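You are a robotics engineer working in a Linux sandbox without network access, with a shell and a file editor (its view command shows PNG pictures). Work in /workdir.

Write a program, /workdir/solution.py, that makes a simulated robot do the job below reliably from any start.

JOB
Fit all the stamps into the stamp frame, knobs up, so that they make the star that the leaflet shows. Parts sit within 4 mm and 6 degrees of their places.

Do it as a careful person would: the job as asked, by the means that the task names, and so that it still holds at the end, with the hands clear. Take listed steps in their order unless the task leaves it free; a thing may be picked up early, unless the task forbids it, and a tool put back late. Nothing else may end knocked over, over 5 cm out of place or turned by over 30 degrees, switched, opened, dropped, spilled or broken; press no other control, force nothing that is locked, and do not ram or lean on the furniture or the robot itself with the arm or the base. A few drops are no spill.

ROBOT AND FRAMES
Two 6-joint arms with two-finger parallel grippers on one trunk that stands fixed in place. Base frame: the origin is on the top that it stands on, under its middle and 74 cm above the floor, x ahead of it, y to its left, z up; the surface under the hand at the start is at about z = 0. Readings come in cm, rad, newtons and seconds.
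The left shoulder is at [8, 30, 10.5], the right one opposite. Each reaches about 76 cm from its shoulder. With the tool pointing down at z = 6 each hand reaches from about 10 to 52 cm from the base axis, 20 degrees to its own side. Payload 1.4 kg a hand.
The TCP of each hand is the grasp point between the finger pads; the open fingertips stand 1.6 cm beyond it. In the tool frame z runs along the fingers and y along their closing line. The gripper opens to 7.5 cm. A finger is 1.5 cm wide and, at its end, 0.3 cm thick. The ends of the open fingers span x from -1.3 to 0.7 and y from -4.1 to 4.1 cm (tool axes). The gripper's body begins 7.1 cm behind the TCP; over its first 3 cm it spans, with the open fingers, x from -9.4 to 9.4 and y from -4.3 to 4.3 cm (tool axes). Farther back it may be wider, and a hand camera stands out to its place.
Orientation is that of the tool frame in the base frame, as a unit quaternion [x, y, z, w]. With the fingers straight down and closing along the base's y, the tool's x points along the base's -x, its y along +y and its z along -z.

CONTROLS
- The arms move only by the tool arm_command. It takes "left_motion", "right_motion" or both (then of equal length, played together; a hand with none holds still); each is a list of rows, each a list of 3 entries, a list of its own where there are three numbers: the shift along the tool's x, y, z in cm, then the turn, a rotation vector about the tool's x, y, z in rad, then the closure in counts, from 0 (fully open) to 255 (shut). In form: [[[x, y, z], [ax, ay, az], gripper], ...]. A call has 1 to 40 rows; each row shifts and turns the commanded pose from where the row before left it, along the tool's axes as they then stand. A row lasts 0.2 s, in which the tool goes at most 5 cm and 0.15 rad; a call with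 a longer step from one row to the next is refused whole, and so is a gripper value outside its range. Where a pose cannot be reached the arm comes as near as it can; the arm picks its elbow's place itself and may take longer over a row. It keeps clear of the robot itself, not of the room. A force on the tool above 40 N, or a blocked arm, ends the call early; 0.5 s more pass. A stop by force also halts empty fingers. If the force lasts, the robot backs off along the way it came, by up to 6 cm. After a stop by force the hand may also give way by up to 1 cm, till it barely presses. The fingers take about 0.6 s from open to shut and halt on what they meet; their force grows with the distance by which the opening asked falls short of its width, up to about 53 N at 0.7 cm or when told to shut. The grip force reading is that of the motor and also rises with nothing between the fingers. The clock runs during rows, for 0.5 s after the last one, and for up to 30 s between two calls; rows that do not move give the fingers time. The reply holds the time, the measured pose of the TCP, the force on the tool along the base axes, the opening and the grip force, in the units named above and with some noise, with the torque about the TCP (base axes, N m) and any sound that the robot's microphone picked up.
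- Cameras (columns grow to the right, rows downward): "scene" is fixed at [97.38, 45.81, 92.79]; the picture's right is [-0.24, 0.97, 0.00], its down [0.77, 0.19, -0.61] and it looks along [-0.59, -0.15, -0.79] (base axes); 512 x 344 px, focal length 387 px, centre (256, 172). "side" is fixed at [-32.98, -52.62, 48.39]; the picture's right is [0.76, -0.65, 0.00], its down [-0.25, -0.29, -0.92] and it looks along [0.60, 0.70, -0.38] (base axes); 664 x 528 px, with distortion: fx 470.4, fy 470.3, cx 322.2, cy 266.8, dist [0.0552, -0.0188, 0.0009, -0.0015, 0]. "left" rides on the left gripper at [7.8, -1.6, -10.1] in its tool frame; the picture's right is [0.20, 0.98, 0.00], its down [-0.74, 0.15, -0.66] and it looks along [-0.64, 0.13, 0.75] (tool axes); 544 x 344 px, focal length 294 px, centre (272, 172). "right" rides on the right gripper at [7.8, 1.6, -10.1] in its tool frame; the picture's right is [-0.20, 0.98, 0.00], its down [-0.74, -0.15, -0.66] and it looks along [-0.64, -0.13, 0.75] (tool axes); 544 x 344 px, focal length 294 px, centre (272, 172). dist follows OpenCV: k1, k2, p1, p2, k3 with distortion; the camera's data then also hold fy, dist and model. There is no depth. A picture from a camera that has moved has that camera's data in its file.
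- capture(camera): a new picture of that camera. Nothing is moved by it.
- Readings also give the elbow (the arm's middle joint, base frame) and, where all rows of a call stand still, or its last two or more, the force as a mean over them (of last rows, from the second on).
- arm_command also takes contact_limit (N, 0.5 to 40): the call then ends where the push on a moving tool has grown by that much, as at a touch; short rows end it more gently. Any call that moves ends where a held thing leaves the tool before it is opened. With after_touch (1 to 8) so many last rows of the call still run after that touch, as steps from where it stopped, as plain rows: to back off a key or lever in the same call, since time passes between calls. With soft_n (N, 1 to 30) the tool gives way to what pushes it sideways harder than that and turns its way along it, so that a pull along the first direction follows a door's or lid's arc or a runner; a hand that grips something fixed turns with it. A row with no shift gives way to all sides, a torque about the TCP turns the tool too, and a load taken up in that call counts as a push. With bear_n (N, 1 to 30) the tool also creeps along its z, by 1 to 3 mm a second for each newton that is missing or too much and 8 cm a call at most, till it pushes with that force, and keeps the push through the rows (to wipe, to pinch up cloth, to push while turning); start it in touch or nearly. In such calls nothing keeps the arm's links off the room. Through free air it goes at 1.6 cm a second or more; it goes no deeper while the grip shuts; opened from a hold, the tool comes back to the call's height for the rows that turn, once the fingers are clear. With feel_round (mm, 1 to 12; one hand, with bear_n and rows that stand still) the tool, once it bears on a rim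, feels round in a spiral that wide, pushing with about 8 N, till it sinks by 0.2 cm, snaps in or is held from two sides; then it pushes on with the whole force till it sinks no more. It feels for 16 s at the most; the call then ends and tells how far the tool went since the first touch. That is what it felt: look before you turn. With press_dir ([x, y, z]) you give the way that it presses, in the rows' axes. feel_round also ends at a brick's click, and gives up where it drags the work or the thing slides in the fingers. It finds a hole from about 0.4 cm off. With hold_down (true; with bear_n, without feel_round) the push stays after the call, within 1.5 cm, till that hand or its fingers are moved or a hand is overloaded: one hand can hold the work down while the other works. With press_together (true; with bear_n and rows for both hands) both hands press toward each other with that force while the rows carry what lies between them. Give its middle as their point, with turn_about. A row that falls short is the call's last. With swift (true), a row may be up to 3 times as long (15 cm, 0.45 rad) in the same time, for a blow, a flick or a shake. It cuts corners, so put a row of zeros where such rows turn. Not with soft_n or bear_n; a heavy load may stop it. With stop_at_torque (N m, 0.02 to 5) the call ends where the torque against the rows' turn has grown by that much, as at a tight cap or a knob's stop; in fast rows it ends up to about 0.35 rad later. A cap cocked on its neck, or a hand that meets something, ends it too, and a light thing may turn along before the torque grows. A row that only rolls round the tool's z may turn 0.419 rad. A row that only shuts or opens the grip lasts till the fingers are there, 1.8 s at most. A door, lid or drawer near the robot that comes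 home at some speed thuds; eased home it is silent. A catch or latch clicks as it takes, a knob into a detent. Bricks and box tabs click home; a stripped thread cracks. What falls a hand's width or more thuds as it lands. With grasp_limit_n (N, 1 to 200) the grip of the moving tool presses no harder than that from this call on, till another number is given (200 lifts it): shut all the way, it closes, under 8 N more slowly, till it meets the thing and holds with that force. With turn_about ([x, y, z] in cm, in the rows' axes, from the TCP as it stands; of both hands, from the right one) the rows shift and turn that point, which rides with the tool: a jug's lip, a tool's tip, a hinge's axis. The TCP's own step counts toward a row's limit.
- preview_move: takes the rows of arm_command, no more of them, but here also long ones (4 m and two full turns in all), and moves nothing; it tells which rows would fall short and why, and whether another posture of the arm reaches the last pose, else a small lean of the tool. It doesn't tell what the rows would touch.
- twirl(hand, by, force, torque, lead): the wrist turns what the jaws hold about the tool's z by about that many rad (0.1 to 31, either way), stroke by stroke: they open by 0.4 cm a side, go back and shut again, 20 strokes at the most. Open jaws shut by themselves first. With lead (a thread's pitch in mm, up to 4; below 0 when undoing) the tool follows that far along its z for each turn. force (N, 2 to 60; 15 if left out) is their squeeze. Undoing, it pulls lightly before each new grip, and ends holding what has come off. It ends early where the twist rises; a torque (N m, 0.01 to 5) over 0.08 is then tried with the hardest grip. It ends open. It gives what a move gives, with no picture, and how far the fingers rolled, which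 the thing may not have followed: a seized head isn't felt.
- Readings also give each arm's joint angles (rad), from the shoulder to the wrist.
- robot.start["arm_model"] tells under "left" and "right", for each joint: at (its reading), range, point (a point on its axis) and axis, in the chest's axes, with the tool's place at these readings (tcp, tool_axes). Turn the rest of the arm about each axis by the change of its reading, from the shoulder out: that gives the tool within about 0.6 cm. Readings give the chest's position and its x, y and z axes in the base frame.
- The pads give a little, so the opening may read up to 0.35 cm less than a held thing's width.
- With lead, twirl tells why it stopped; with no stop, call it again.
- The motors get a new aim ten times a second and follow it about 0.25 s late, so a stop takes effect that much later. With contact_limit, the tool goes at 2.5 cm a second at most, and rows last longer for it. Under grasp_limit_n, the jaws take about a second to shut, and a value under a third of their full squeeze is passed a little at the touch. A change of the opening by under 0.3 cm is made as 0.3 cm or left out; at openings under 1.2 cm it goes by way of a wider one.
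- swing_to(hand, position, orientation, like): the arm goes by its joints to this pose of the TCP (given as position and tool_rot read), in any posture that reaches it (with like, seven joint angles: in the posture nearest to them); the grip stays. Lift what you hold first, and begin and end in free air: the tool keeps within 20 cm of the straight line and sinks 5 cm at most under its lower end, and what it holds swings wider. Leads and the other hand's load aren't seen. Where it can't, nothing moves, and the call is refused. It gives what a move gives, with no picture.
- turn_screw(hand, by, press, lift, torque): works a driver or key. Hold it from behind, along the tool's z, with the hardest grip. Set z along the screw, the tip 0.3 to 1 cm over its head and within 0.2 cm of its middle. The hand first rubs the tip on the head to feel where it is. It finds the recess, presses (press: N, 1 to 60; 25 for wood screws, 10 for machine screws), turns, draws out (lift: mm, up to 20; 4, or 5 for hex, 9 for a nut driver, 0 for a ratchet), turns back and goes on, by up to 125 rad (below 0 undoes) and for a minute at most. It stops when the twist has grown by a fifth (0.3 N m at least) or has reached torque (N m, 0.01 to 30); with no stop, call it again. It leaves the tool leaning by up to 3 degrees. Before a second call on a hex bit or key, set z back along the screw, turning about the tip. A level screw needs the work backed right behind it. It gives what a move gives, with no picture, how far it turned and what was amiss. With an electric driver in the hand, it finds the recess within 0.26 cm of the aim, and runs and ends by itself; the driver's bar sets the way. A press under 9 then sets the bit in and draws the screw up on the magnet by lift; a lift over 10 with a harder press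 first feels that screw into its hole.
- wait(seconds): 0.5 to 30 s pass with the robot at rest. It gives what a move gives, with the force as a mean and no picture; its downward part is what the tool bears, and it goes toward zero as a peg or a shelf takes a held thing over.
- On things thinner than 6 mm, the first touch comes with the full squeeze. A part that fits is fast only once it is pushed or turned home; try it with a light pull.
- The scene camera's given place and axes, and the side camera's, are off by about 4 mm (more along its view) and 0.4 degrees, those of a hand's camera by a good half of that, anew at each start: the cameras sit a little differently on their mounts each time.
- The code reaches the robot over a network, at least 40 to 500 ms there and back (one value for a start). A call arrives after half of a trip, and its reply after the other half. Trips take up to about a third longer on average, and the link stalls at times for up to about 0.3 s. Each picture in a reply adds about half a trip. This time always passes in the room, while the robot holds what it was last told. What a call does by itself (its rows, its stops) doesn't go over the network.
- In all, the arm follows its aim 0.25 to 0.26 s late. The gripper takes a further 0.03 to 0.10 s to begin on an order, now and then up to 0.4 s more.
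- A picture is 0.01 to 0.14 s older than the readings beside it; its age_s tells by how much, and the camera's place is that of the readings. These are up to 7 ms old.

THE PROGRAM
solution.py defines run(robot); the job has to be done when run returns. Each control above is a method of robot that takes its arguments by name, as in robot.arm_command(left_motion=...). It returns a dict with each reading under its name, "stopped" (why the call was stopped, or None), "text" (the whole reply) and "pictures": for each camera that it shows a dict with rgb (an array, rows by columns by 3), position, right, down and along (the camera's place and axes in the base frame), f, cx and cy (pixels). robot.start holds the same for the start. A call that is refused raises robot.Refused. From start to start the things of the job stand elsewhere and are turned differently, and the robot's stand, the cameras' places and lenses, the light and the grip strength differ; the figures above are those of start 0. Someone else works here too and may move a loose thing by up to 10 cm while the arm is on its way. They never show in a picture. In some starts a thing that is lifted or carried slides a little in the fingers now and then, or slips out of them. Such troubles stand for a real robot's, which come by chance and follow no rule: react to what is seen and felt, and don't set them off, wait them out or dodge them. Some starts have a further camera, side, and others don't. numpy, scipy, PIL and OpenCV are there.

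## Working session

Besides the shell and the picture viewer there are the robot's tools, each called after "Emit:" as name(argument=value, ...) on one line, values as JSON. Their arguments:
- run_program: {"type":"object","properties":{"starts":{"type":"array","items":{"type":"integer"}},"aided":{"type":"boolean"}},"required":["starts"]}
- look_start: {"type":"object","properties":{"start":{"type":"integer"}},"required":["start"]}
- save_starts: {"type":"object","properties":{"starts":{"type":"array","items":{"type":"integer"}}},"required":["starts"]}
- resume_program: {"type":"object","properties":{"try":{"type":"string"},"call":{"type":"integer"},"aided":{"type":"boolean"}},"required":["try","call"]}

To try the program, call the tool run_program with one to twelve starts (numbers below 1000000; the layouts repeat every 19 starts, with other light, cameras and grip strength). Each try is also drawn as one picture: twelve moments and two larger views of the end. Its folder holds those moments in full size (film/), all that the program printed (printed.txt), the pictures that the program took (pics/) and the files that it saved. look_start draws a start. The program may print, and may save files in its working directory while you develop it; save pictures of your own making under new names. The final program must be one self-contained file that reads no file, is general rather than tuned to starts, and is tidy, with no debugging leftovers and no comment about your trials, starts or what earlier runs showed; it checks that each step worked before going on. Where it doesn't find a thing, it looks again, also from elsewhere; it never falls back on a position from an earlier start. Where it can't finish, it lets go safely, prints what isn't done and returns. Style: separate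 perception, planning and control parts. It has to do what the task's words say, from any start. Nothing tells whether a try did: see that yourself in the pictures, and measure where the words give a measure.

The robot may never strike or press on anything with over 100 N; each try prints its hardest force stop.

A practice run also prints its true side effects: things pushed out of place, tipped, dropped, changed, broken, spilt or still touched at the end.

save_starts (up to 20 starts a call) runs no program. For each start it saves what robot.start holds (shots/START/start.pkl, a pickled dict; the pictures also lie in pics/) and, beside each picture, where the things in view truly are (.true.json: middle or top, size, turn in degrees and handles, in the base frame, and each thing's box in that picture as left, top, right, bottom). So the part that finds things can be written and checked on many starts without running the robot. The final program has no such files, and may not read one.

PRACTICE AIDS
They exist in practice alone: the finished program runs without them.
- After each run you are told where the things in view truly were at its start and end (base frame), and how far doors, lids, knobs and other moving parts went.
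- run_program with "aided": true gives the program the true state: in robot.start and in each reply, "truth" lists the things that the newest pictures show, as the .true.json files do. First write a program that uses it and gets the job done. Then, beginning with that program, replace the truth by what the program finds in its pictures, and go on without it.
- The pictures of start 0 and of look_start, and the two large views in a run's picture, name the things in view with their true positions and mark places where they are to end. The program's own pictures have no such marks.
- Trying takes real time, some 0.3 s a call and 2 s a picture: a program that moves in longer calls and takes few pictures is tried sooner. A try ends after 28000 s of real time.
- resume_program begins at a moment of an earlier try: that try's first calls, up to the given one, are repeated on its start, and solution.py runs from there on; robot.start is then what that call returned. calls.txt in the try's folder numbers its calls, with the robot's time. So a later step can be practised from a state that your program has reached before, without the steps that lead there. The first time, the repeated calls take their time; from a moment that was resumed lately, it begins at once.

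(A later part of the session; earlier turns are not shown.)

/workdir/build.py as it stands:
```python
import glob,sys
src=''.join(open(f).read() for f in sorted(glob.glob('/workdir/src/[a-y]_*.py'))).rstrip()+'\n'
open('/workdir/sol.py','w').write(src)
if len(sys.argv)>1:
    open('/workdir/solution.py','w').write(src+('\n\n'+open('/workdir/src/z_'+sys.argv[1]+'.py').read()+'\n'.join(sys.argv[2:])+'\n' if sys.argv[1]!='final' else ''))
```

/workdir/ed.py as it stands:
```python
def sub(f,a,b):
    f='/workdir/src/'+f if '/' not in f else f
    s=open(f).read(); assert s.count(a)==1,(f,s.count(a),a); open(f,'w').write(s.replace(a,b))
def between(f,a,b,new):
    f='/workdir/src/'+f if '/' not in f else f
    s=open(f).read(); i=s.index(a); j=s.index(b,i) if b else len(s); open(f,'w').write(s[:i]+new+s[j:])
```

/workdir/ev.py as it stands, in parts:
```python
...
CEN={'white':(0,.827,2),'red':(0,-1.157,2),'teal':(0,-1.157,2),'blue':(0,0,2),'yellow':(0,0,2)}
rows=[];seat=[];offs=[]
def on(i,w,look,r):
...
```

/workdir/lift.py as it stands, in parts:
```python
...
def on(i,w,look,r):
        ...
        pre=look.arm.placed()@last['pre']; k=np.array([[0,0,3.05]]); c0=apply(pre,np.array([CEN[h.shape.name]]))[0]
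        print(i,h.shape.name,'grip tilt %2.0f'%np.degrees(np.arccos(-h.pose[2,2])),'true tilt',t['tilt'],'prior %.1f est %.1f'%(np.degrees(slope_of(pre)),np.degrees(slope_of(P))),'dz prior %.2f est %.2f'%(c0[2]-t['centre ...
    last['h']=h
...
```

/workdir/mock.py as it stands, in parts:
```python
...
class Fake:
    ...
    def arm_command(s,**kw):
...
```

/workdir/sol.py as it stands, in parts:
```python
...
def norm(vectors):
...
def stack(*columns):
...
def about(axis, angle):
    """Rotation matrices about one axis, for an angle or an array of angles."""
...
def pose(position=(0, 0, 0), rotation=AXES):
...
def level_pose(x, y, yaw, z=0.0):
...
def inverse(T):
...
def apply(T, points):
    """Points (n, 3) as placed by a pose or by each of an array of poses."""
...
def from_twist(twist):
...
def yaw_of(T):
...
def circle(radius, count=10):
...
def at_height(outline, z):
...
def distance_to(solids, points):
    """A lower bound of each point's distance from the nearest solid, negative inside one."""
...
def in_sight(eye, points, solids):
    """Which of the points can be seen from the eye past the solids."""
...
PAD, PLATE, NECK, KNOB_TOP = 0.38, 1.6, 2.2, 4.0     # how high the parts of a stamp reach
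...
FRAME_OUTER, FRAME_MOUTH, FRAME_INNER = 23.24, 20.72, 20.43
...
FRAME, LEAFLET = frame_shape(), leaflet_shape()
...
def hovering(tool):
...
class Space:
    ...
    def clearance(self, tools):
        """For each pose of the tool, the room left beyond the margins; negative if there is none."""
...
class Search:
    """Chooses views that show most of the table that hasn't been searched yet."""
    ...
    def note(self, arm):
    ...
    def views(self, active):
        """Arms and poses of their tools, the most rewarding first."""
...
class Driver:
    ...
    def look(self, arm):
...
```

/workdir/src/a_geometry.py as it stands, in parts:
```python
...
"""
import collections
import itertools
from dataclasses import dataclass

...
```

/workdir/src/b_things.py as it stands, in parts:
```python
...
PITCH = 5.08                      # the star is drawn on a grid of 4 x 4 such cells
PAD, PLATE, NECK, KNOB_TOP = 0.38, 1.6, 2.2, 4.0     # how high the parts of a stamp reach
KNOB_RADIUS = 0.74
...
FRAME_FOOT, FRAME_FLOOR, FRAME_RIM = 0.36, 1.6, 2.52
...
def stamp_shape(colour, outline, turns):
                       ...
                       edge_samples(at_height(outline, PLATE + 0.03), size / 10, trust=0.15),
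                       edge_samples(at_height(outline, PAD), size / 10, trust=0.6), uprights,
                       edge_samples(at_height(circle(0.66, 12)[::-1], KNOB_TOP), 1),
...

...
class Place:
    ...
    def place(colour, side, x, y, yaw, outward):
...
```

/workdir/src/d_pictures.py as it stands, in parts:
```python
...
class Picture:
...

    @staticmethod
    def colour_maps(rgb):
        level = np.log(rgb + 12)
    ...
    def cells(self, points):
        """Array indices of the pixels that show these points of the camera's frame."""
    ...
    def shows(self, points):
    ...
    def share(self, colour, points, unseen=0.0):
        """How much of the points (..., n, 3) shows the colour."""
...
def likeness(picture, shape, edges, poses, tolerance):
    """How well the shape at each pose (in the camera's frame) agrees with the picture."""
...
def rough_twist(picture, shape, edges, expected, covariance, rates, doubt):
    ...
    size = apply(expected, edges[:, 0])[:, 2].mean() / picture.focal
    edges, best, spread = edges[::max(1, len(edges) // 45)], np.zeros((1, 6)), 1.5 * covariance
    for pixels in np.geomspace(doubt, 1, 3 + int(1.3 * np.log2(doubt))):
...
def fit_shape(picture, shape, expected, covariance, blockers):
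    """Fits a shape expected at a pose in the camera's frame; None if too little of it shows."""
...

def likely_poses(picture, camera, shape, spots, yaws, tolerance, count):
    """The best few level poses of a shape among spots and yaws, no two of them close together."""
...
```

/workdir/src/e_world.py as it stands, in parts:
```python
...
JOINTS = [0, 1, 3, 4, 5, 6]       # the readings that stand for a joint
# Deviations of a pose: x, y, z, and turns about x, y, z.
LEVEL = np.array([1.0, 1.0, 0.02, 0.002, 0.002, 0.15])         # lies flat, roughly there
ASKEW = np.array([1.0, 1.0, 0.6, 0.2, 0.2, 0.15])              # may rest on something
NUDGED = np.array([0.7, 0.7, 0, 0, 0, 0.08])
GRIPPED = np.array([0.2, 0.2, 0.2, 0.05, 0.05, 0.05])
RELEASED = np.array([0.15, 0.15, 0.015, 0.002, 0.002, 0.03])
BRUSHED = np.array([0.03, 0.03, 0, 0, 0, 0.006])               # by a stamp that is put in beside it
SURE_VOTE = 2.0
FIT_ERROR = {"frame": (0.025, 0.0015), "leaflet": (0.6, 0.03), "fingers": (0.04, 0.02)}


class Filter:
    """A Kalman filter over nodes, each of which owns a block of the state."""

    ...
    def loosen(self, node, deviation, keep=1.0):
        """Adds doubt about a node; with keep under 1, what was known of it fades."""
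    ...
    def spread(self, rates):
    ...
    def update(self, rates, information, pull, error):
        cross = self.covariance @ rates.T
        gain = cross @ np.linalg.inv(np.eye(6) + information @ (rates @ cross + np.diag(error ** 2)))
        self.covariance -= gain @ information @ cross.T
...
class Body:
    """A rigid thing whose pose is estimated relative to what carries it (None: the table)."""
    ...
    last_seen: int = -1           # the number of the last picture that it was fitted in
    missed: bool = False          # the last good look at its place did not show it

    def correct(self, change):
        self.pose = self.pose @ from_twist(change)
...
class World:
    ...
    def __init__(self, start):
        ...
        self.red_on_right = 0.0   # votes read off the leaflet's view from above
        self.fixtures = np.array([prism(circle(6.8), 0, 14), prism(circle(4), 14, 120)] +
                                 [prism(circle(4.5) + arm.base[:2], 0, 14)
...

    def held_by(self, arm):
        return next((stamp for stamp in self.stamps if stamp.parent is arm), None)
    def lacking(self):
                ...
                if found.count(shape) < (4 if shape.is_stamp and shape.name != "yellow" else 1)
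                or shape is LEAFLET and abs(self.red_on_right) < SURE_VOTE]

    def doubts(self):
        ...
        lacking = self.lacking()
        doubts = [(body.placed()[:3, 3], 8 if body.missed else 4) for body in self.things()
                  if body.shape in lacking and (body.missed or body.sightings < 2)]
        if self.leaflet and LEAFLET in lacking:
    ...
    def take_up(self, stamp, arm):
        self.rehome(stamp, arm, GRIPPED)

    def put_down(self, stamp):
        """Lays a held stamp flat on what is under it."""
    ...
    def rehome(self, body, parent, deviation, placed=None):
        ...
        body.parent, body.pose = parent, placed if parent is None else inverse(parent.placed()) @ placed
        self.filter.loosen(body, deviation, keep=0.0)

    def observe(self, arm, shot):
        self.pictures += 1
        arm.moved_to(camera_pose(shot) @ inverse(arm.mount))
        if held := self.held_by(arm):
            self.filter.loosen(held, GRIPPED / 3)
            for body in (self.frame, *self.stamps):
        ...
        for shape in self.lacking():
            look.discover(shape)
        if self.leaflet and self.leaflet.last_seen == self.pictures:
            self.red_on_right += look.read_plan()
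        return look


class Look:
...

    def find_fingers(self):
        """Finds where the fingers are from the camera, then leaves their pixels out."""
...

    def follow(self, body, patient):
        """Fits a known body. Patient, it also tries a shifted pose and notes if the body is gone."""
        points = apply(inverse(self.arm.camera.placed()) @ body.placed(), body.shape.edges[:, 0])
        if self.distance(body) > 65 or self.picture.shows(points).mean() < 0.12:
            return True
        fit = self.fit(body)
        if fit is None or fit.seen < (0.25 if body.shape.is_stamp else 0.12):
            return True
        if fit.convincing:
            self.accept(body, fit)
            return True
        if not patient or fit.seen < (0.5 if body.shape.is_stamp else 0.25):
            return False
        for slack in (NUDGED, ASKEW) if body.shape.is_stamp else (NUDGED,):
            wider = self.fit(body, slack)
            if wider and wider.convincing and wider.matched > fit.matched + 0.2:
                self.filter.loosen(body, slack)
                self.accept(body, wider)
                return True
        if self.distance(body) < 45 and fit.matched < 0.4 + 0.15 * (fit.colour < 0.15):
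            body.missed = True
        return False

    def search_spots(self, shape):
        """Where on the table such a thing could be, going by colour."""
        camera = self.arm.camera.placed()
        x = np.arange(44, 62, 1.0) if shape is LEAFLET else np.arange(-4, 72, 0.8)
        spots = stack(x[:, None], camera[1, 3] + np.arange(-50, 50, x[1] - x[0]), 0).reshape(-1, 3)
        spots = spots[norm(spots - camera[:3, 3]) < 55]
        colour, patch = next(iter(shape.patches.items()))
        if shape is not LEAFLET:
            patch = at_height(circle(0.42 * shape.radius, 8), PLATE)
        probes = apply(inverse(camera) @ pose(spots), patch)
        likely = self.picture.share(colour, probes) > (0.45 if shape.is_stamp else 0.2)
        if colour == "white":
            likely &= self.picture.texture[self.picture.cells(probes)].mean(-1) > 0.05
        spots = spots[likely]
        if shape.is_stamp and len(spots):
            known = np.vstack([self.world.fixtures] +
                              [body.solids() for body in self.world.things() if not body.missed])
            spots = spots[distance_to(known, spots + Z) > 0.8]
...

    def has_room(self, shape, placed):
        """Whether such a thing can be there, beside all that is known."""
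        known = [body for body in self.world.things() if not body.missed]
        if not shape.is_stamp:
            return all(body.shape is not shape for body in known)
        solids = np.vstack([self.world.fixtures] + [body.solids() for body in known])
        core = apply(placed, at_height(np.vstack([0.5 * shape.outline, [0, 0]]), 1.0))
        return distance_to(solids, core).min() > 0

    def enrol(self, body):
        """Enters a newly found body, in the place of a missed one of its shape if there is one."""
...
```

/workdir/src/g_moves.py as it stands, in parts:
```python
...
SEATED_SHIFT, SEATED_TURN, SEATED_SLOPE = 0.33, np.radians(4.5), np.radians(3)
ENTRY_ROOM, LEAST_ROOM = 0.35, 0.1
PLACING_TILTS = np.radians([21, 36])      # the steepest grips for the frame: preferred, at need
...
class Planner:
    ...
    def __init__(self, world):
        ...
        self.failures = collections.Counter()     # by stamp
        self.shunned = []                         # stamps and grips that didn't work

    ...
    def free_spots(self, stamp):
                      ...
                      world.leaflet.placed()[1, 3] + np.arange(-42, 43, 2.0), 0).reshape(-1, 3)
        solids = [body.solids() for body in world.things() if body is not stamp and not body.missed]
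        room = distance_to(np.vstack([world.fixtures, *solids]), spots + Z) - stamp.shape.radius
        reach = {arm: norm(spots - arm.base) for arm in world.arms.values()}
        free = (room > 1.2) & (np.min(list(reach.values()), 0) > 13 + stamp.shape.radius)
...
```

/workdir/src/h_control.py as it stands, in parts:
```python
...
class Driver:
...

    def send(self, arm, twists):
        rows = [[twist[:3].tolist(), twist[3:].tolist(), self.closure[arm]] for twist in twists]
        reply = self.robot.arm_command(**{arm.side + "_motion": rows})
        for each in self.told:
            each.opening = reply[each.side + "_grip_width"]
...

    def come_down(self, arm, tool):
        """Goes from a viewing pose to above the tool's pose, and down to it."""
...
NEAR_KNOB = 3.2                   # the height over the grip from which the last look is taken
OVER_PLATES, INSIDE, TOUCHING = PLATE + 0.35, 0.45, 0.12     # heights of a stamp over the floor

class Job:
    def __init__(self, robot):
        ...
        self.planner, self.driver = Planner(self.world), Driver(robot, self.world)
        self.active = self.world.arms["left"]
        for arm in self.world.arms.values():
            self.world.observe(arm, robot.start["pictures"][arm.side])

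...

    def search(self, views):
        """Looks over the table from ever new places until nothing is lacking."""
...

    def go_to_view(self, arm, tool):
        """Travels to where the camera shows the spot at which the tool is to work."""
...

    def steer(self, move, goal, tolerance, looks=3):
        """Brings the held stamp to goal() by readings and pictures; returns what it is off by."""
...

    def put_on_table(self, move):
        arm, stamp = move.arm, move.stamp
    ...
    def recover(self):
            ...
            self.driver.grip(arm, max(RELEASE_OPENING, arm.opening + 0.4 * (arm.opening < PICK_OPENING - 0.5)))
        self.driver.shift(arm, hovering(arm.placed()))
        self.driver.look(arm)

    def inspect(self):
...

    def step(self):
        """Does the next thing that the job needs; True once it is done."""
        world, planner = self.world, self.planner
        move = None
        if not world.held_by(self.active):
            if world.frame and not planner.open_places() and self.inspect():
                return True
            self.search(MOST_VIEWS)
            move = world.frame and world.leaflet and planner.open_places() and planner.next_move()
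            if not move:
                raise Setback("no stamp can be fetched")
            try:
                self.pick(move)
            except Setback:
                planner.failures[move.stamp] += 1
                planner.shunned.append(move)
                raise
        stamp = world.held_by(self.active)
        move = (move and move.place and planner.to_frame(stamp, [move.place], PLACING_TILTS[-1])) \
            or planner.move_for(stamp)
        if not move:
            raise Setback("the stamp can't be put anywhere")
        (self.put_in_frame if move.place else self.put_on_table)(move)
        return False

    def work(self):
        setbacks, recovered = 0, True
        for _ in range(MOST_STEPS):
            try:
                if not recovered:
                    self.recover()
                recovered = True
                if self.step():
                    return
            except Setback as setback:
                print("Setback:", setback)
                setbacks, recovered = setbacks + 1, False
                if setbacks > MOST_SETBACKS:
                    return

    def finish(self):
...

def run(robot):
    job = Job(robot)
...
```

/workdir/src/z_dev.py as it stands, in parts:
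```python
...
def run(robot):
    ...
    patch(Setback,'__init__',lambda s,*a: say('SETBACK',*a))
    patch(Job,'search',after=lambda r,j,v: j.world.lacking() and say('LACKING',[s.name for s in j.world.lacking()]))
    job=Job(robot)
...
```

```bash
cd /workdir && cat > /tmp/e2.py <<'E'
import sys; sys.path.insert(0,'/workdir')
from ed import *
between('d_pictures.py','def likely_poses',None,'''def likely_poses(picture, camera, shape, spots, stances, count):
    """The best few poses of a shape, among these stances at these spots, no two of them alike."""
    if not len(spots):
        return []
    edges, to_camera = shape.edges[::max(1, len(shape.edges) // 75)], inverse(camera) @ pose(spots)
    scores = np.array([likeness(picture, shape, edges, to_camera @ stance, 0.4 + shape.radius / 20)
                       for stance in stances])
    found = []
    while len(found) < count and scores.max() > 0.7:
        k, spot = np.unravel_index(scores.argmax(), scores.shape)
        found.append(pose(spots[spot]) @ stances[k])
        turns = (stances[k] @ shape.like_turns)[:, :3, :3]
        alike = np.einsum("aij,bij->ab", stances[:, :3, :3], turns).max(1) > 2.85
        scores[np.ix_(alike, norm(spots - spots[spot]) < 3)] = 0
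    return found


def level_stances(shape):
    """The ways in which a thing may stand on the table."""
    if shape is LEAFLET:
        return level_pose(0, 0, np.radians(np.arange(-12, 13, 4)))
    return level_pose(0, 0, np.radians(np.arange(0, 360 / shape.turns, 10 if shape.radius < 6 else 5)))


def fallen_stances(shape):
    """The ways in which a dropped stamp may lie, about the middle of its plate."""
    rotations = [about(Z, heading) @ about(X, slope) @ about(Z, yaw - heading)
                 for slope, count in ((0, 1), (0.35, 6), (0.75, 10), (1.15, 14), (1.57, 16), (2.0, 14), (2.4, 10))
                 for heading in np.arange(count) * 2 * np.pi / count
                 for yaw in np.radians(np.arange(0, 360 / shape.turns, 18))]
    return pose((0, 0, 0), np.array(rotations)) @ pose(-Z)


''')
between('e_world.py','# Deviations of a pose','class Filter','''# Deviations of a pose: x, y, z, and turns about x, y, z.
LEVEL = np.array([1.0, 1.0, 0.02, 0.002, 0.002, 0.15])         # lies flat, roughly there
ASKEW = np.array([1.0, 1.0, 0.7, 0.2, 0.2, 0.15])              # may rest on something
NUDGED = np.array([0.7, 0.7, 0, 0, 0, 0.08])
BRUSHED = np.array([0.03, 0.03, 0, 0, 0, 0.006])               # by a stamp that is put in beside it
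GRIPPED = np.array([0.1, 0.1, 0.08, 0.01, 0.01, 0.025])
SLIPPED = np.array([0.15, 0.15, 0.45, 0.04, 0.04, 0.1])
RELEASED = np.array([0.12, 0.12, 0.015, 0.002, 0.002, 0.03])
SURE_VOTE, SURE_LEAD = 2.0, 0.25
FIT_ERROR = {"frame": (0.025, 0.0015), "leaflet": (0.6, 0.03), "fingers": (0.04, 0.02)}


''')
sub('e_world.py',"np.diag(error ** 2)))","error))")
sub('e_world.py',"""        self.fixtures = np.array(""","""        self.frame_lead = np.zeros(4)     # of the frame's pose over those a rim's width away
        self.fixtures = np.array(""")
sub('e_world.py',"""                or shape is LEAFLET and abs(self.red_on_right) < SURE_VOTE]""","""                or shape is FRAME and self.frame_lead.min() < SURE_LEAD
                or shape is LEAFLET and abs(self.red_on_right) < SURE_VOTE]""")
sub('e_world.py',"""        doubts = [(body.placed()[:3, 3], 8 if body.missed else 4) for body in self.things()
                  if body.shape in lacking and (body.missed or body.sightings < 2)]""","""        doubts = [(body.placed()[:3, 3], 8 if body.missed or body is self.frame else 4)
                  for body in self.things()
                  if body.shape in lacking and (body.missed or body.sightings < 2 or body is self.frame)]""")
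sub('e_world.py',"self.filter.loosen(held, GRIPPED / 3)","self.filter.loosen(held, GRIPPED / 5)")
between('e_world.py','    @staticmethod\n    def fit_error','    def find_fingers','''    def fit_error(self, body):
        """The covariance of what a fit gets wrong; a stamp's size tells its distance poorly."""
        error = np.diag(np.repeat(FIT_ERROR.get(body.shape.name, (0.03, 0.012)), 3) ** 2)
        if body.shape.is_stamp:
            eye = (inverse(body.placed()) @ self.arm.camera.placed())[:3, 3]
            error[:3, :3] += np.outer(eye, eye) * (0.06 / body.shape.radius) ** 2
        return error

    def fit(self, body, slack=0 * LEVEL):
        covariance = self.filter.spread(self.relative_rates(body)) + np.diag(slack ** 2)
        covariance += np.diag(np.repeat(FIT_ERROR.get(body.shape.name, (0.04, 0.008)), 3) ** 2)
        return fit_shape(self.picture, body.shape, inverse(self.arm.camera.placed()) @ body.placed(),
                         covariance, self.blockers(body))

    def realign(self, frame, fit):
        """The frame's edges run side by side, so its fit may be a rim's width off: weighs that."""
        world = self.world
        for _ in range(3):
            here = frame.pose @ from_twist(fit.twist)
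            here = level_pose(*here[:2, 3], yaw_of(here))
            rivals = [Body(FRAME, None, here @ pose((FRAME_OUTER - FRAME_INNER) / 2 * way))
                      for way in (X, -X, Y, -Y)]
            fits = [self.fit(rival, NUDGED / 4) or fit for rival in rivals]
            world.frame_lead += min(1, fit.seen / 0.35) * (fit.matched - np.array([f.matched for f in fits]))
            best = world.frame_lead.argmin()
            if world.frame_lead[best] > -0.04:
                break
            world.rehome(frame, None, LEVEL / 3, rivals[best].pose)
            fit = self.fit(frame) or fits[best]
        return fit

    def accept(self, body, fit):
        if body.shape is FRAME and self.world.frame_lead.min() < SURE_LEAD:
            fit = self.realign(body, fit)
        distrust = 1 + 20 * max(0, 0.8 - fit.matched) + 2 * (body.sightings == 0)
        self.filter.update(self.relative_rates(body), fit.information, fit.pull,
                           distrust ** 2 * self.fit_error(body))
        body.sightings, body.last_seen, body.missed = body.sightings + 1, self.world.pictures, False
        self.fits[body] = fit

''')
sub('e_world.py','''        self.filter.loosen(body, deviation, keep=0.0)
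''','''        self.filter.loosen(body, deviation, keep=0.0)
        if body is self.frame:
            self.frame_lead[:] = 0
''')
between('e_world.py','    def follow(self','    def has_room','''    def follow(self, body, patient):
        """Fits a known body; False if that needs patience: shifted poses, or a body that is gone."""
        points = apply(inverse(self.arm.camera.placed()) @ body.placed(), body.shape.edges[:, 0])
        fit = self.distance(body) < 65 and self.picture.shows(points).mean() > 0.06 and self.fit(body)
        if not fit:
            return True
        if fit.seen < (0.25 if body.shape.is_stamp else 0.12 if fit.doubt > 2.5 else 0.04):
            return body.shape is not FRAME
        if fit.convincing and (fit.matched > 0.8 or self.distance(body) > 30):
            self.accept(body, fit)
            return True
        if patient:
            plain = fit.seen > (0.4 if body.shape.is_stamp else 0.2)
            if plain and self.find_shifted(body, fit):
                return True
            if fit.convincing:
                self.accept(body, fit)
            elif plain and self.distance(body) < 45 and fit.matched < 0.4 + 0.15 * (fit.colour < 0.15):
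                body.missed = True
        return patient

    def find_shifted(self, body, fit):
        """Looks for a poorly fitting body ever farther from its place; True if it fits better there."""
        slacks = [SLIPPED if body.parent is self.arm else NUDGED / 3]
        if not fit.convincing:
            slacks += [NUDGED, ASKEW] if body.shape.is_stamp else [NUDGED]
        for slack in slacks:
            wider = self.fit(body, slack)
            if wider and wider.convincing and wider.matched > max(0.7, fit.matched + 0.15):
                self.filter.loosen(body, slack)
                if body.shape is FRAME and slack is NUDGED:
                    self.world.frame_lead[:] = 0
                self.accept(body, wider)
                return True
        if body.shape is FRAME and fit.matched < 0.7 and not body.missed:
            body.missed = True
            self.discover(FRAME, fit.matched + 0.2)
            body.missed = False
        return body in self.fits

    def search_spots(self, shape):
        """Where on the table such a thing could be, going by colour."""
        camera = self.arm.camera.placed()
        x = np.arange(44, 62, 1.0) if shape is LEAFLET else np.arange(-4, 72, 0.8)
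        spots = stack(x[:, None], camera[1, 3] + np.arange(-50, 50, x[1] - x[0]), 0).reshape(-1, 3)
        spots = spots[norm(spots - camera[:3, 3]) < 55]
        colour, patch = next(iter(shape.patches.items()))
        if shape is not LEAFLET:
            patch = at_height(circle(0.42 * shape.radius, 8), PLATE)
        probes = apply(inverse(camera) @ pose(spots), patch)
        likely = self.picture.share(colour, probes) > (0.45 if shape.is_stamp else 0.2)
        if colour == "white":
            likely &= self.picture.texture[self.picture.cells(probes)].mean(-1) > 0.05
        spots = spots[likely]
        if shape.is_stamp and len(spots):
            known = self.world.solids()
            spots = spots[distance_to(known, spots + Z) > 0.8]
            spots = spots[in_sight(camera[:3, 3], spots + PLATE * Z, known)]
        return spots if shape.is_stamp else spots[::2]

    def discover(self, shape, least=0.0):
        """Searches the picture for things of a shape that stand on the table and aren't known yet."""
        if not shape.is_stamp and not self.has_room(shape, None):
            return
        finds = []
        for guess in likely_poses(self.picture, self.arm.camera.placed(), shape, self.search_spots(shape),
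                                  level_stances(shape), 6 if shape.is_stamp else 3):
            fit = self.fit(Body(shape, None, guess), LEVEL)
            if fit and fit.convincing and fit.matched > least and fit.colour > 0.35 * shape.is_stamp \\
                    and fit.seen > (0.6 if shape.is_stamp else 0.25):
                finds.append((fit.matched, guess @ from_twist(fit.twist)))
        for _, found in sorted(finds, key=lambda find: -find[0]):
            eye = self.arm.camera.placed()[:3, 3]
            spot = eye + (found[:3, 3] - eye) * eye[2] / (eye[2] - found[2, 3])
            body = Body(shape, None, level_pose(*spot[:2], yaw_of(found)))
            fit = self.fit(body, LEVEL) if self.has_room(shape, body.pose) else None
            if fit and fit.convincing:
                self.accept(self.enrol(body), fit)

    def find_fallen(self, stamp):
        """Searches round a missed stamp's last place for it, however it may lie."""
        shape, camera, steps = stamp.shape, self.arm.camera.placed(), np.arange(-16, 16, 0.7)
        spots = stamp.placed()[:3, 3] * [1, 1, 0] + stack(steps[:, None], steps, 2.4).reshape(-1, 3)
        spots = spots[norm(spots - camera[:3, 3]) < 36]
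        probes = spots[:, None] + circle(0.3 * shape.radius, 8) @ camera[:3, :2].T
        known = np.vstack([self.world.fixtures, self.world.leaflet.solids()] +
                          [other.solids(0.3) for other in self.world.stamps
                           if other.shape is shape and not other.missed])
        explained = ~in_sight(camera[:3, 3], 1.4 * probes - 0.4 * camera[:3, 3], known)
        local = apply(inverse(camera), probes)
        colour = self.picture.colours[shape.name][self.picture.cells(local)] * self.picture.shows(local)
        if shape.name == "white":
            colour *= self.picture.texture[self.picture.cells(local)] > 0.05
        shares = (colour * ~explained).mean(1)
        best = np.argsort(-shares)[:60]
        finds = []
        for guess in likely_poses(self.picture, camera, shape, spots[best[shares[best] > 0.45]],
                                  fallen_stances(shape), 10):
            body = Body(shape, None, guess)
            for slack in (1.4 * ASKEW, ASKEW / 2):
                if fit := self.fit(body, slack):
                    body.pose = body.pose @ from_twist(fit.twist)
            lowest = apply(body.pose, shape.edges[:, 0])[:, 2].min()
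            if fit and fit.matched > 0.72 and fit.seen > 0.55 and -0.8 < lowest < 5 \\
                    and self.has_room(shape, body.pose):
                finds.append((fit.matched * fit.seen ** 0.3, body.pose))
        if finds:
            found = max(finds, key=lambda find: find[0])[1]
            self.world.rehome(stamp, self.world.support(found[:3, 3])[0], ASKEW, found)
            stamp.sightings = 0
            if fit := self.fit(stamp):
                self.accept(stamp, fit)

''')
between('e_world.py','    def has_room','    def enrol','''    def has_room(self, shape, placed):
        """Whether such a thing can be there, beside all that is known."""
        if not shape.is_stamp:
            return all(body.missed or body.shape is not shape for body in self.world.things())
        core = apply(placed, at_height(np.vstack([0.5 * shape.outline, [0, 0]]), 1.0))
        return distance_to(self.world.solids(), core).min() > 0

''')
sub('e_world.py','''    def held_by(self, arm):''','''    def solids(self, but=None):
        """The room that the robot's fixed parts and the things at known places take."""
        return np.vstack([self.fixtures] + [body.solids() for body in self.things()
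                                            if body is not but and not body.missed])

    def held_by(self, arm):''')
sub('e_world.py','''            look.discover(shape)
''','''            look.discover(shape)
        for stamp in self.stamps:
            if stamp.missed and stamp.handled and stamp.shape in self.lacking():
                look.find_fallen(stamp)
''')
sub('e_world.py','''    missed: bool = False          # the last good look at its place did not show it
''','''    missed: bool = False          # the last good look at its place did not show it
    handled: bool = False         # a hand has been at it, so it may lie anyhow
''')
sub('e_world.py','''        self.rehome(stamp, arm, GRIPPED)
''','''        self.rehome(stamp, arm, GRIPPED)
        stamp.handled = True
''')
sub('g_moves.py','''        solids = [body.solids() for body in world.things() if body is not stamp and not body.missed]
        room = distance_to(np.vstack([world.fixtures, *solids]), spots + Z) - stamp.shape.radius
''','''        room = distance_to(world.solids(but=stamp), spots + Z) - stamp.shape.radius
''')
sub('d_pictures.py','len(edges) // 45)], np.zeros','len(edges) // 45)], np.zeros')
E
python /tmp/e2.py && python build.py && export OMP_NUM_THREADS=1 && (timeout 570 python lift.py 007_start10:740 > c1.txt 2>&1 & timeout 570 python lift.py 007_start3:276 > c2.txt 2>&1; wait); cat c1.txt c2.txt | sed 's/knob.*rot/rot/; s/grip tilt//' | tail -n 45
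```

```text
49 blue  10 true tilt 1 prior 0.7 est 0.7 dz prior -0.02 est -0.01 rot [-0.  -0.1  0.1]
86 blue  20 true tilt 0 prior 0.3 est 0.2 dz prior 0.02 est -0.01 rot [-0.  -0.1 -0.3]
115 blue  10 true tilt 1 prior 0.8 est 0.8 dz prior 0.06 est 0.07 rot [0.1 0.1 0. ]
132 blue  10 true tilt 1 prior 0.4 est 0.3 dz prior -0.03 est -0.02 rot [-0.1  0.  -0.2]
159 blue  10 true tilt 1 prior 0.6 est 0.7 dz prior -0.04 est -0.02 rot [ 0.2 -0.1  0.1]
178 blue  10 true tilt 1 prior 0.8 est 0.9 dz prior 0.04 est 0.03 rot [0.1 0.  0. ]
198 white  10 true tilt 0 prior 0.5 est 0.4 dz prior -0.01 est -0.01 rot [ 0.  -0.1  0. ]
229 white  10 true tilt 1 prior 0.7 est 0.6 dz prior 0.04 est 0.04 rot [-0.  -0.1 -0.3]
257 white  10 true tilt 0 prior 0.5 est 0.3 dz prior -0.05 est -0.03 rot [-0.1 -0.2 -0.2]
287 white   0 true tilt 1 prior 0.8 est 0.8 dz prior 0.06 est 0.07 rot [-0.  -0.   0.1]
314 red  20 true tilt 0 prior 0.4 est 0.4 dz prior -0.00 est -0.02 rot [-0.2 -0.1 -0.2]
344 red  20 true tilt 1 prior 0.0 est 0.2 dz prior -0.01 est -0.01 rot [-0.   0.1  0.1]
369 red  10 true tilt 1 prior 0.5 est 0.6 dz prior 0.04 est 0.03 rot [ 0.1  0.  -0.1]
386 red  10 true tilt 0 prior 0.4 est 0.3 dz prior 0.04 est 0.02 rot [-0.2 -0.1 -0.4]
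416 red  20 true tilt 1 prior 1.0 est 1.0 dz prior 0.05 est 0.02 rot [0.2 0.  0.3]
445 teal  10 true tilt 0 prior 0.2 est 0.2 dz prior -0.03 est -0.07 rot [-0. -0.  0.]
471 teal  20 true tilt 1 prior 1.0 est 1.0 dz prior 0.03 est 0.01 rot [-0.  -0.1  0.2]
497 teal  20 true tilt 1 prior 1.0 est 0.9 dz prior -0.08 est -0.07 rot [-0.1  0.1 -0.6]
521 teal  48 true tilt 0 prior 0.9 est 1.0 dz prior 5.17 est 5.04 rot [-0.6 -0.  -0.8]
542 teal  20 true tilt 0 prior 0.3 est 0.4 dz prior 5.44 est 5.43 rot [ 0.1  0.  -0.1]
594 red  20 true tilt 0 prior 0.3 est 0.3 dz prior 0.00 est 0.00 rot [-0.   0.  -0.1]
647 teal  10 true tilt 0 prior 0.4 est 0.3 dz prior 5.50 est 5.51 rot [0.2 0.  0.2]
674 red  10 true tilt 0 prior 0.4 est 0.4 dz prior -0.02 est 0.01 rot [ 0. -0.  0.]
702 yellow  10 true tilt 0 prior 0.7 est 0.7 dz prior 5.45 est 5.46 rot [ 0. -0.  0.]
50 blue  10 true tilt 1 prior 0.9 est 0.8 dz prior -0.06 est -0.04 rot [ 0.1 -0.1 -0.1]
80 blue  20 true tilt 1 prior 0.8 est 0.8 dz prior -0.04 est -0.03 rot [-0.2 -0.1 -0.1]
105 blue  20 true tilt 1 prior 1.7 est 1.5 dz prior -0.01 est -0.04 rot [-0.3  0.1  1.2]
134 blue  28 true tilt 0 prior 0.4 est 0.5 dz prior 0.07 est 0.08 rot [ 0.1 -0.1  0.2]
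153 blue  10 true tilt 1 prior 1.0 est 1.0 dz prior -0.00 est 0.01 rot [-0.2 -0.1  0. ]
181 white  10 true tilt 0 prior 0.1 est 0.0 dz prior -0.07 est -0.07 rot [ 0.1 -0.1  0.2]
211 white  10 true tilt 0 prior 0.3 est 0.1 dz prior 0.06 est 0.05 rot [ 0.2 -0.2 -0. ]
240 white  20 true tilt 0 prior 0.6 est 0.6 dz prior 0.27 est 0.16 rot [ 0.  -0.   0.2]
```

```bash
cd /workdir && export OMP_NUM_THREADS=1; cat >> ev.py <<'E'
print('shifted',SH)
E
sed -i 's/^rows=\[\];seat=\[\];offs=\[\]/rows=[];seat=[];offs=[];SH=[]\n_fs=Look.find_shifted\ndef fs(s,b,f):\n    P=b.placed(); r=_fs(s,b,f)\n    if r: SH.append(f"{s.world.pictures}{b.shape.name[:2]}{chr(72)*(b.parent is s.arm)}:{f.matched:.2f}>{s.fits[b].matched:.2f}:{norm(b.placed()[:3,3]-P[:3,3]):.2f}")\n    return r\nLook.find_shifted=fs/' ev.py; time (timeout 570 python ev.py 007_start10:740 > e1.txt 2>&1 & timeout 570 python ev.py 007_start3:330 > e2.txt 2>&1; wait); cat e1.txt e2.txt
```

```text
('blue',) 16 along,aside,z mean [-0.06  0.   -0.01] sd [0.04 0.04 0.04] tilt est/true [0.53 0.31] true max 1.0 frame fitted 1.0
('white',) 17 along,aside,z mean [-0.06 -0.    0.02] sd [0.03 0.03 0.03] tilt est/true [0.79 0.35] true max 1.0 frame fitted 1.0
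('red', 'teal') 40 along,aside,z mean [-0.11  0.01  0.03] sd [0.05 0.03 0.04] tilt est/true [1.95 1.75] true max 4.0 frame fitted 0.95
seated 966 [-0.03  0.01  0.  ] [0.03 0.04 0.  ]
frame [-0.12 -0.16 -0.   -0.2 ] [0.03 0.04 0.   0.08] [0.2  0.3  0.01 0.51]
shifted ['225wh:0.79>0.94:0.10']
('blue',) 17 along,aside,z mean [ 0.05 -0.   -0.06] sd [0.05 0.05 0.07] tilt est/true [2.01 2.12] true max 5.0 frame fitted 1.0
('white',) 16 along,aside,z mean [-0.07  0.01  0.06] sd [0.1  0.03 0.07] tilt est/true [0.7  0.62] true max 1.0 frame fitted 0.88
seated 118 [-0.  0. -0.] [0.04 0.04 0.  ]
frame [-1.   -0.09  0.01  0.61] [0.04 0.06 0.   0.09] [1.07 0.18 0.01 0.78]
shifted ['84te:0.04>0.78:2.75', '86te:0.33>0.80:0.94', '103te:0.30>0.84:0.37']
real	1m8.382s
user	1m43.004s
sys	0m3.587s
```

```bash
cd /workdir && export OMP_NUM_THREADS=1; cat > var.py <<'E'
def variant(zb,tb,tn):
    for s in STAMPS.values():
        e=s.edges; b=np.isclose(e[:,0,2],PAD); e[b,0,2]=zb; e[b,2]*=tb/.6
        n=np.isclose(e[:,0,2],PLATE+.03); e[n,2]*=tn/.15
E
for v in "0.33,0.6,0.15" "0.38,0.25,0.15" "0.34,0.4,0.4"; do echo $v; (timeout 570 python ev.py 007_start10:740 "exec(open('var.py').read());_=variant($v)" > e1.txt 2>&1 & timeout 570 python ev.py 007_start3:276 "exec(open('var.py').read());_=variant($v)" > e2.txt 2>&1; wait); cat e1.txt e2.txt | grep -v -e shifted -e ^frame| cut -c1-110; done
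```

```text
0.33,0.6,0.15
('blue',) 16 along,aside,z mean [-0.03 -0.   -0.03] sd [0.04 0.03 0.04] tilt est/true [0.62 0.31] true max 1.0
('white',) 17 along,aside,z mean [-0.04 -0.    0.  ] sd [0.03 0.03 0.03] tilt est/true [0.88 0.35] true max 1.
('red', 'teal') 40 along,aside,z mean [-0.08  0.01  0.01] sd [0.05 0.03 0.04] tilt est/true [2.04 1.75] true m
seated 963 [-0.01  0.01  0.  ] [0.03 0.03 0.  ]
('blue',) 17 along,aside,z mean [ 0.04 -0.03 -0.05] sd [0.05 0.05 0.04] tilt est/true [2.13 2.12] true max 5.0
('white',) 16 along,aside,z mean [-0.03  0.    0.03] sd [0.08 0.03 0.07] tilt est/true [0.72 0.62] true max 1.
seated 80 [ 0.01  0.   -0.  ] [0.04 0.05 0.  ]
0.38,0.25,0.15
('blue',) 16 along,aside,z mean [-0.06  0.   -0.  ] sd [0.03 0.03 0.04] tilt est/true [0.51 0.31] true max 1.0
('white',) 17 along,aside,z mean [-0.06  0.    0.02] sd [0.03 0.03 0.03] tilt est/true [0.79 0.35] true max 1.
('red', 'teal') 40 along,aside,z mean [-0.1   0.01  0.02] sd [0.04 0.03 0.04] tilt est/true [1.98 1.75] true m
seated 966 [-0.02  0.01  0.  ] [0.03 0.03 0.  ]
('blue',) 17 along,aside,z mean [ 0.02 -0.04 -0.04] sd [0.05 0.05 0.04] tilt est/true [2.03 2.12] true max 5.0
('white',) 16 along,aside,z mean [-0.07  0.01  0.05] sd [0.09 0.03 0.07] tilt est/true [0.67 0.62] true max 1.
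seated 80 [ 0.  0. -0.] [0.04 0.04 0.  ]
0.34,0.4,0.4
('blue',) 16 along,aside,z mean [-0.04  0.   -0.02] sd [0.03 0.03 0.04] tilt est/true [0.55 0.31] true max 1.0
('white',) 17 along,aside,z mean [-0.04 -0.    0.01] sd [0.03 0.03 0.03] tilt est/true [0.86 0.35] true max 1.
('red', 'teal') 40 along,aside,z mean [-0.09  0.01  0.02] sd [0.05 0.03 0.04] tilt est/true [2.01 1.75] true m
seated 964 [-0.02  0.01  0.  ] [0.03 0.04 0.  ]
('blue',) 17 along,aside,z mean [ 0.03 -0.04 -0.04] sd [0.05 0.05 0.04] tilt est/true [1.98 2.12] true max 5.0
('white',) 16 along,aside,z mean [-0.05  0.    0.04] sd [0.09 0.03 0.07] tilt est/true [0.67 0.62] true max 1.
seated 80 [ 0.  0. -0.] [0.04 0.04 0.  ]
```

```bash
cd /workdir && cat > /tmp/e3.py <<'E'
import sys; sys.path.insert(0,'/workdir')
from ed import *
sub('b_things.py','= 0.38, 1.6, 2.2, 4.0','= 0.33, 1.6, 2.2, 4.0')
sub('b_things.py','trust=0.6','trust=0.5')
sub('h_control.py','''    def send(self, arm, twists):
        rows = [[twist[:3].tolist(), twist[3:].tolist(), self.closure[arm]] for twist in twists]
        reply = self.robot.arm_command(**{arm.side + "_motion": rows})
''','''    def send(self, arm, twists, **options):
        rows = [[twist[:3].tolist(), twist[3:].tolist(), self.closure[arm]] for twist in twists]
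        try:
            reply = self.robot.arm_command(**{arm.side + "_motion": rows}, **options)
        except self.robot.Refused as refusal:
            self.told[arm] = arm.joints
            raise Setback(str(refusal)) from refusal
''')
sub('h_control.py','''    def come_down(self, arm, tool):''','''    def touch_down(self, arm):
        """Lowers the tool until it, or what it holds, rests on something."""
        tool = arm.placed()
        step = np.r_[-0.5 * tool[2, :3], 0, 0, 0]
        self.parked.discard(arm)
        try:
            self.send(arm, np.tile(step, (int(np.clip(2 * (tool[2, 3] - 2), 1, MOST_ROWS)), 1)),
                      contact_limit=10)
        except Setback:
            pass
        self.told[arm] = arm.joints

    def come_down(self, arm, tool):''')
sub('h_control.py','PLATE + 0.35, 0.45, 0.12','PLATE + 0.35, 0.35, 0.08')
sub('h_control.py','''        self.active = self.world.arms["left"]
''','''        self.active = self.world.arms["left"]
        self.unfound = []         # the shapes that the last search left lacking
''')
between('h_control.py','    def search(self','    def go_to_view','''    def search(self):
        """Looks over the table from ever new places until nothing is lacking."""
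        search, holding = Search(self.world), self.world.held_by(self.active)
        for _ in range(MOST_VIEWS):
            lacking = self.world.lacking()
            if all(shape in self.unfound or holding and shape.is_stamp for shape in lacking):
                return
            for arm, tool in search.views(self.active):
                if (arm is self.active or not holding) \\
                        and self.planner.space(arm, 0).clearance(tool[None])[0] > 0:
                    self.use(arm)
                    self.driver.set_opening(arm, 0)
                    if self.driver.travel(arm, tool):
                        self.driver.look(arm)
                        search.note(arm)
                        break
        self.unfound = self.world.lacking()

''')
between('h_control.py','    def steer(self','    def put_on_table','''    def steer(self, move, goal, tolerance, looks):
        """Brings the held stamp to goal() by readings and pictures; returns what it is off by."""
        arm, stamp = move.arm, move.stamp

        def error():
            corners = plate_corners(stamp.shape, stamp.placed()) - plate_corners(stamp.shape, wanted)
            return max(norm(corners[:, :2]).max(), np.abs(corners[:, 2]).max() / 3)

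        wanted = goal()
        for _ in range(looks):
            for _ in range(4):
                self.driver.shift(arm, wanted @ inverse(stamp.pose))
                if error() < 0.8 * tolerance:
                    break
            self.see(arm, stamp, *[self.world.frame] * bool(move.place))
            wanted = goal()
            if error() < tolerance:
                break
        return error()

    def put_in_frame(self, move):
        arm, stamp, frame, planner = move.arm, move.stamp, self.world.frame, self.planner

        def goal(height, room=ENTRY_ROOM):
            return (frame.placed() @ pose(height * Z) @ planner.entry(move.place, stamp, room)[0]
                    @ move.turn)

        def lower(height):
            """Takes the stamp straight down, and checks that all its corners get there."""
            placed = inverse(frame.placed()) @ stamp.placed()
            level = level_pose(*placed[:2, 3], yaw_of(placed), FRAME_FLOOR + height)
            self.driver.shift(arm, frame.placed() @ level @ inverse(stamp.pose), 0.4)
            self.see(arm, stamp)
            corners = plate_corners(stamp.shape, inverse(frame.placed()) @ stamp.placed())
            if corners[:, 2].max() > FRAME_FLOOR + height + 0.42:
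                raise Setback("the stamp has caught on an edge")

        expected = goal(0)
        self.go_to_view(arm, expected @ inverse(stamp.pose))
        self.see(arm, stamp, frame)
        if misfit(stamp.shape, goal(0), expected) > 1.5 or FRAME in self.world.lacking():
            raise Setback("the frame has moved")
        room = planner.entry(move.place, stamp)[1]
        if room < 0:
            raise Setback("the place has no room")
        self.driver.come_down(arm, goal(OVER_PLATES + 0.5) @ inverse(stamp.pose))
        if self.steer(move, lambda: goal(OVER_PLATES), np.clip(0.5 * room, 0.06, 0.2), 4) > max(room, 0.15):
            raise Setback("the stamp could not be lined up")
        lower(INSIDE)
        if self.steer(move, lambda: goal(INSIDE, SNUG_ROOM), 0.08, 2) > 0.3:
            raise Setback("the stamp did not get to its place")
        lower(TOUCHING)
        self.let_go(arm)
        if planner.seated().get(move.place) is not stamp:
            raise Setback("the stamp does not sit in its place")

''')
sub('g_moves.py','ENTRY_ROOM, LEAST_ROOM = 0.35, 0.1','ENTRY_ROOM, LEAST_ROOM, SNUG_ROOM = 0.35, 0.1, 0.03')
between('h_control.py','    def step(self','def run(','''    def step(self):
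        """Does the next thing that the job needs; True once it is done."""
        world, planner = self.world, self.planner
        if world.frame and not planner.open_places() and self.inspect():
            return True
        self.search()
        move = None
        if not world.held_by(self.active):
            move = world.frame and world.leaflet and planner.open_places() and planner.next_move()
            if not move:
                self.unfound = []
                raise Setback("no stamp can be fetched")
            try:
                self.pick(move)
            except Setback:
                planner.failures[move.stamp] += 1
                planner.shunned.append(move)
                raise
        stamp = world.held_by(self.active)
        move = (move and move.place and planner.to_frame(stamp, [move.place], PLACING_TILTS[-1])) \\
            or planner.move_for(stamp)
        if not move:
            raise Setback("the stamp can't be put anywhere")
        try:
            (self.put_in_frame if move.place else self.put_on_table)(move)
        except Setback:
            planner.mishaps[move.place or stamp] += 1
            raise
        return False

    def work(self):
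        setbacks, recovered = 0, True
        for _ in range(MOST_STEPS):
            try:
                if not recovered:
                    self.recover()
                recovered = True
                if self.step():
                    return
            except (Setback, np.linalg.LinAlgError) as setback:
                print("Setback:", setback)
                setbacks, recovered = setbacks + 1, False
                if setbacks > MOST_SETBACKS:
                    return

    def put_aside(self):
        """Lays a held stamp on a free spot of the table."""
        stamp = self.world.held_by(self.active)
        if stamp and (move := self.planner.to_table(stamp)):
            self.put_on_table(move)

    def set_down(self):
        """Lowers a held stamp right where it is and lets go of it."""
        if self.world.held_by(self.active):
            self.driver.touch_down(self.active)
            self.let_go(self.active)

    def finish(self):
        """Lets go of what is held, takes the hands away and tells what is left undone."""
        parkings = [functools.partial(self.driver.park, arm) for arm in self.world.arms.values()]
        for action in (self.recover, self.put_aside, self.set_down, self.recover, *parkings):
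            try:
                action()
            except Setback as setback:
                print("Setback:", setback)
        seats = self.planner.seated()
        undone = [place.colour for place in self.planner.places if place not in seats]
        print("Not in place: " + ", ".join(undone) if undone else "All stamps sit in their places.")


''')
sub('a_geometry.py','import collections\n','import collections\nimport functools\n')
sub('h_control.py','''        self.driver.shift(arm, hovering(arm.placed()))
        self.driver.look(arm)
''','''        if arm.placed()[2, 3] < TRAVEL_HEIGHT - 1 or stamp:
            self.driver.shift(arm, hovering(arm.placed()))
            self.driver.look(arm)
''')
sub('g_moves.py','''        self.shunned = [] ''','''        self.mishaps = collections.Counter()      # in putting down, by place or else by stamp
        self.shunned = [] ''')
sub('z_dev.py',"after=lambda r,j,v: j.world","after=lambda r,j: j.world")
E
python /tmp/e3.py && grep -n "mishaps" src/*.py
```

```text
src/g_moves.py:89:        self.mishaps = collections.Counter()      # in putting down, by place or else by stamp
src/h_control.py:342:            planner.mishaps[move.place or stamp] += 1
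```

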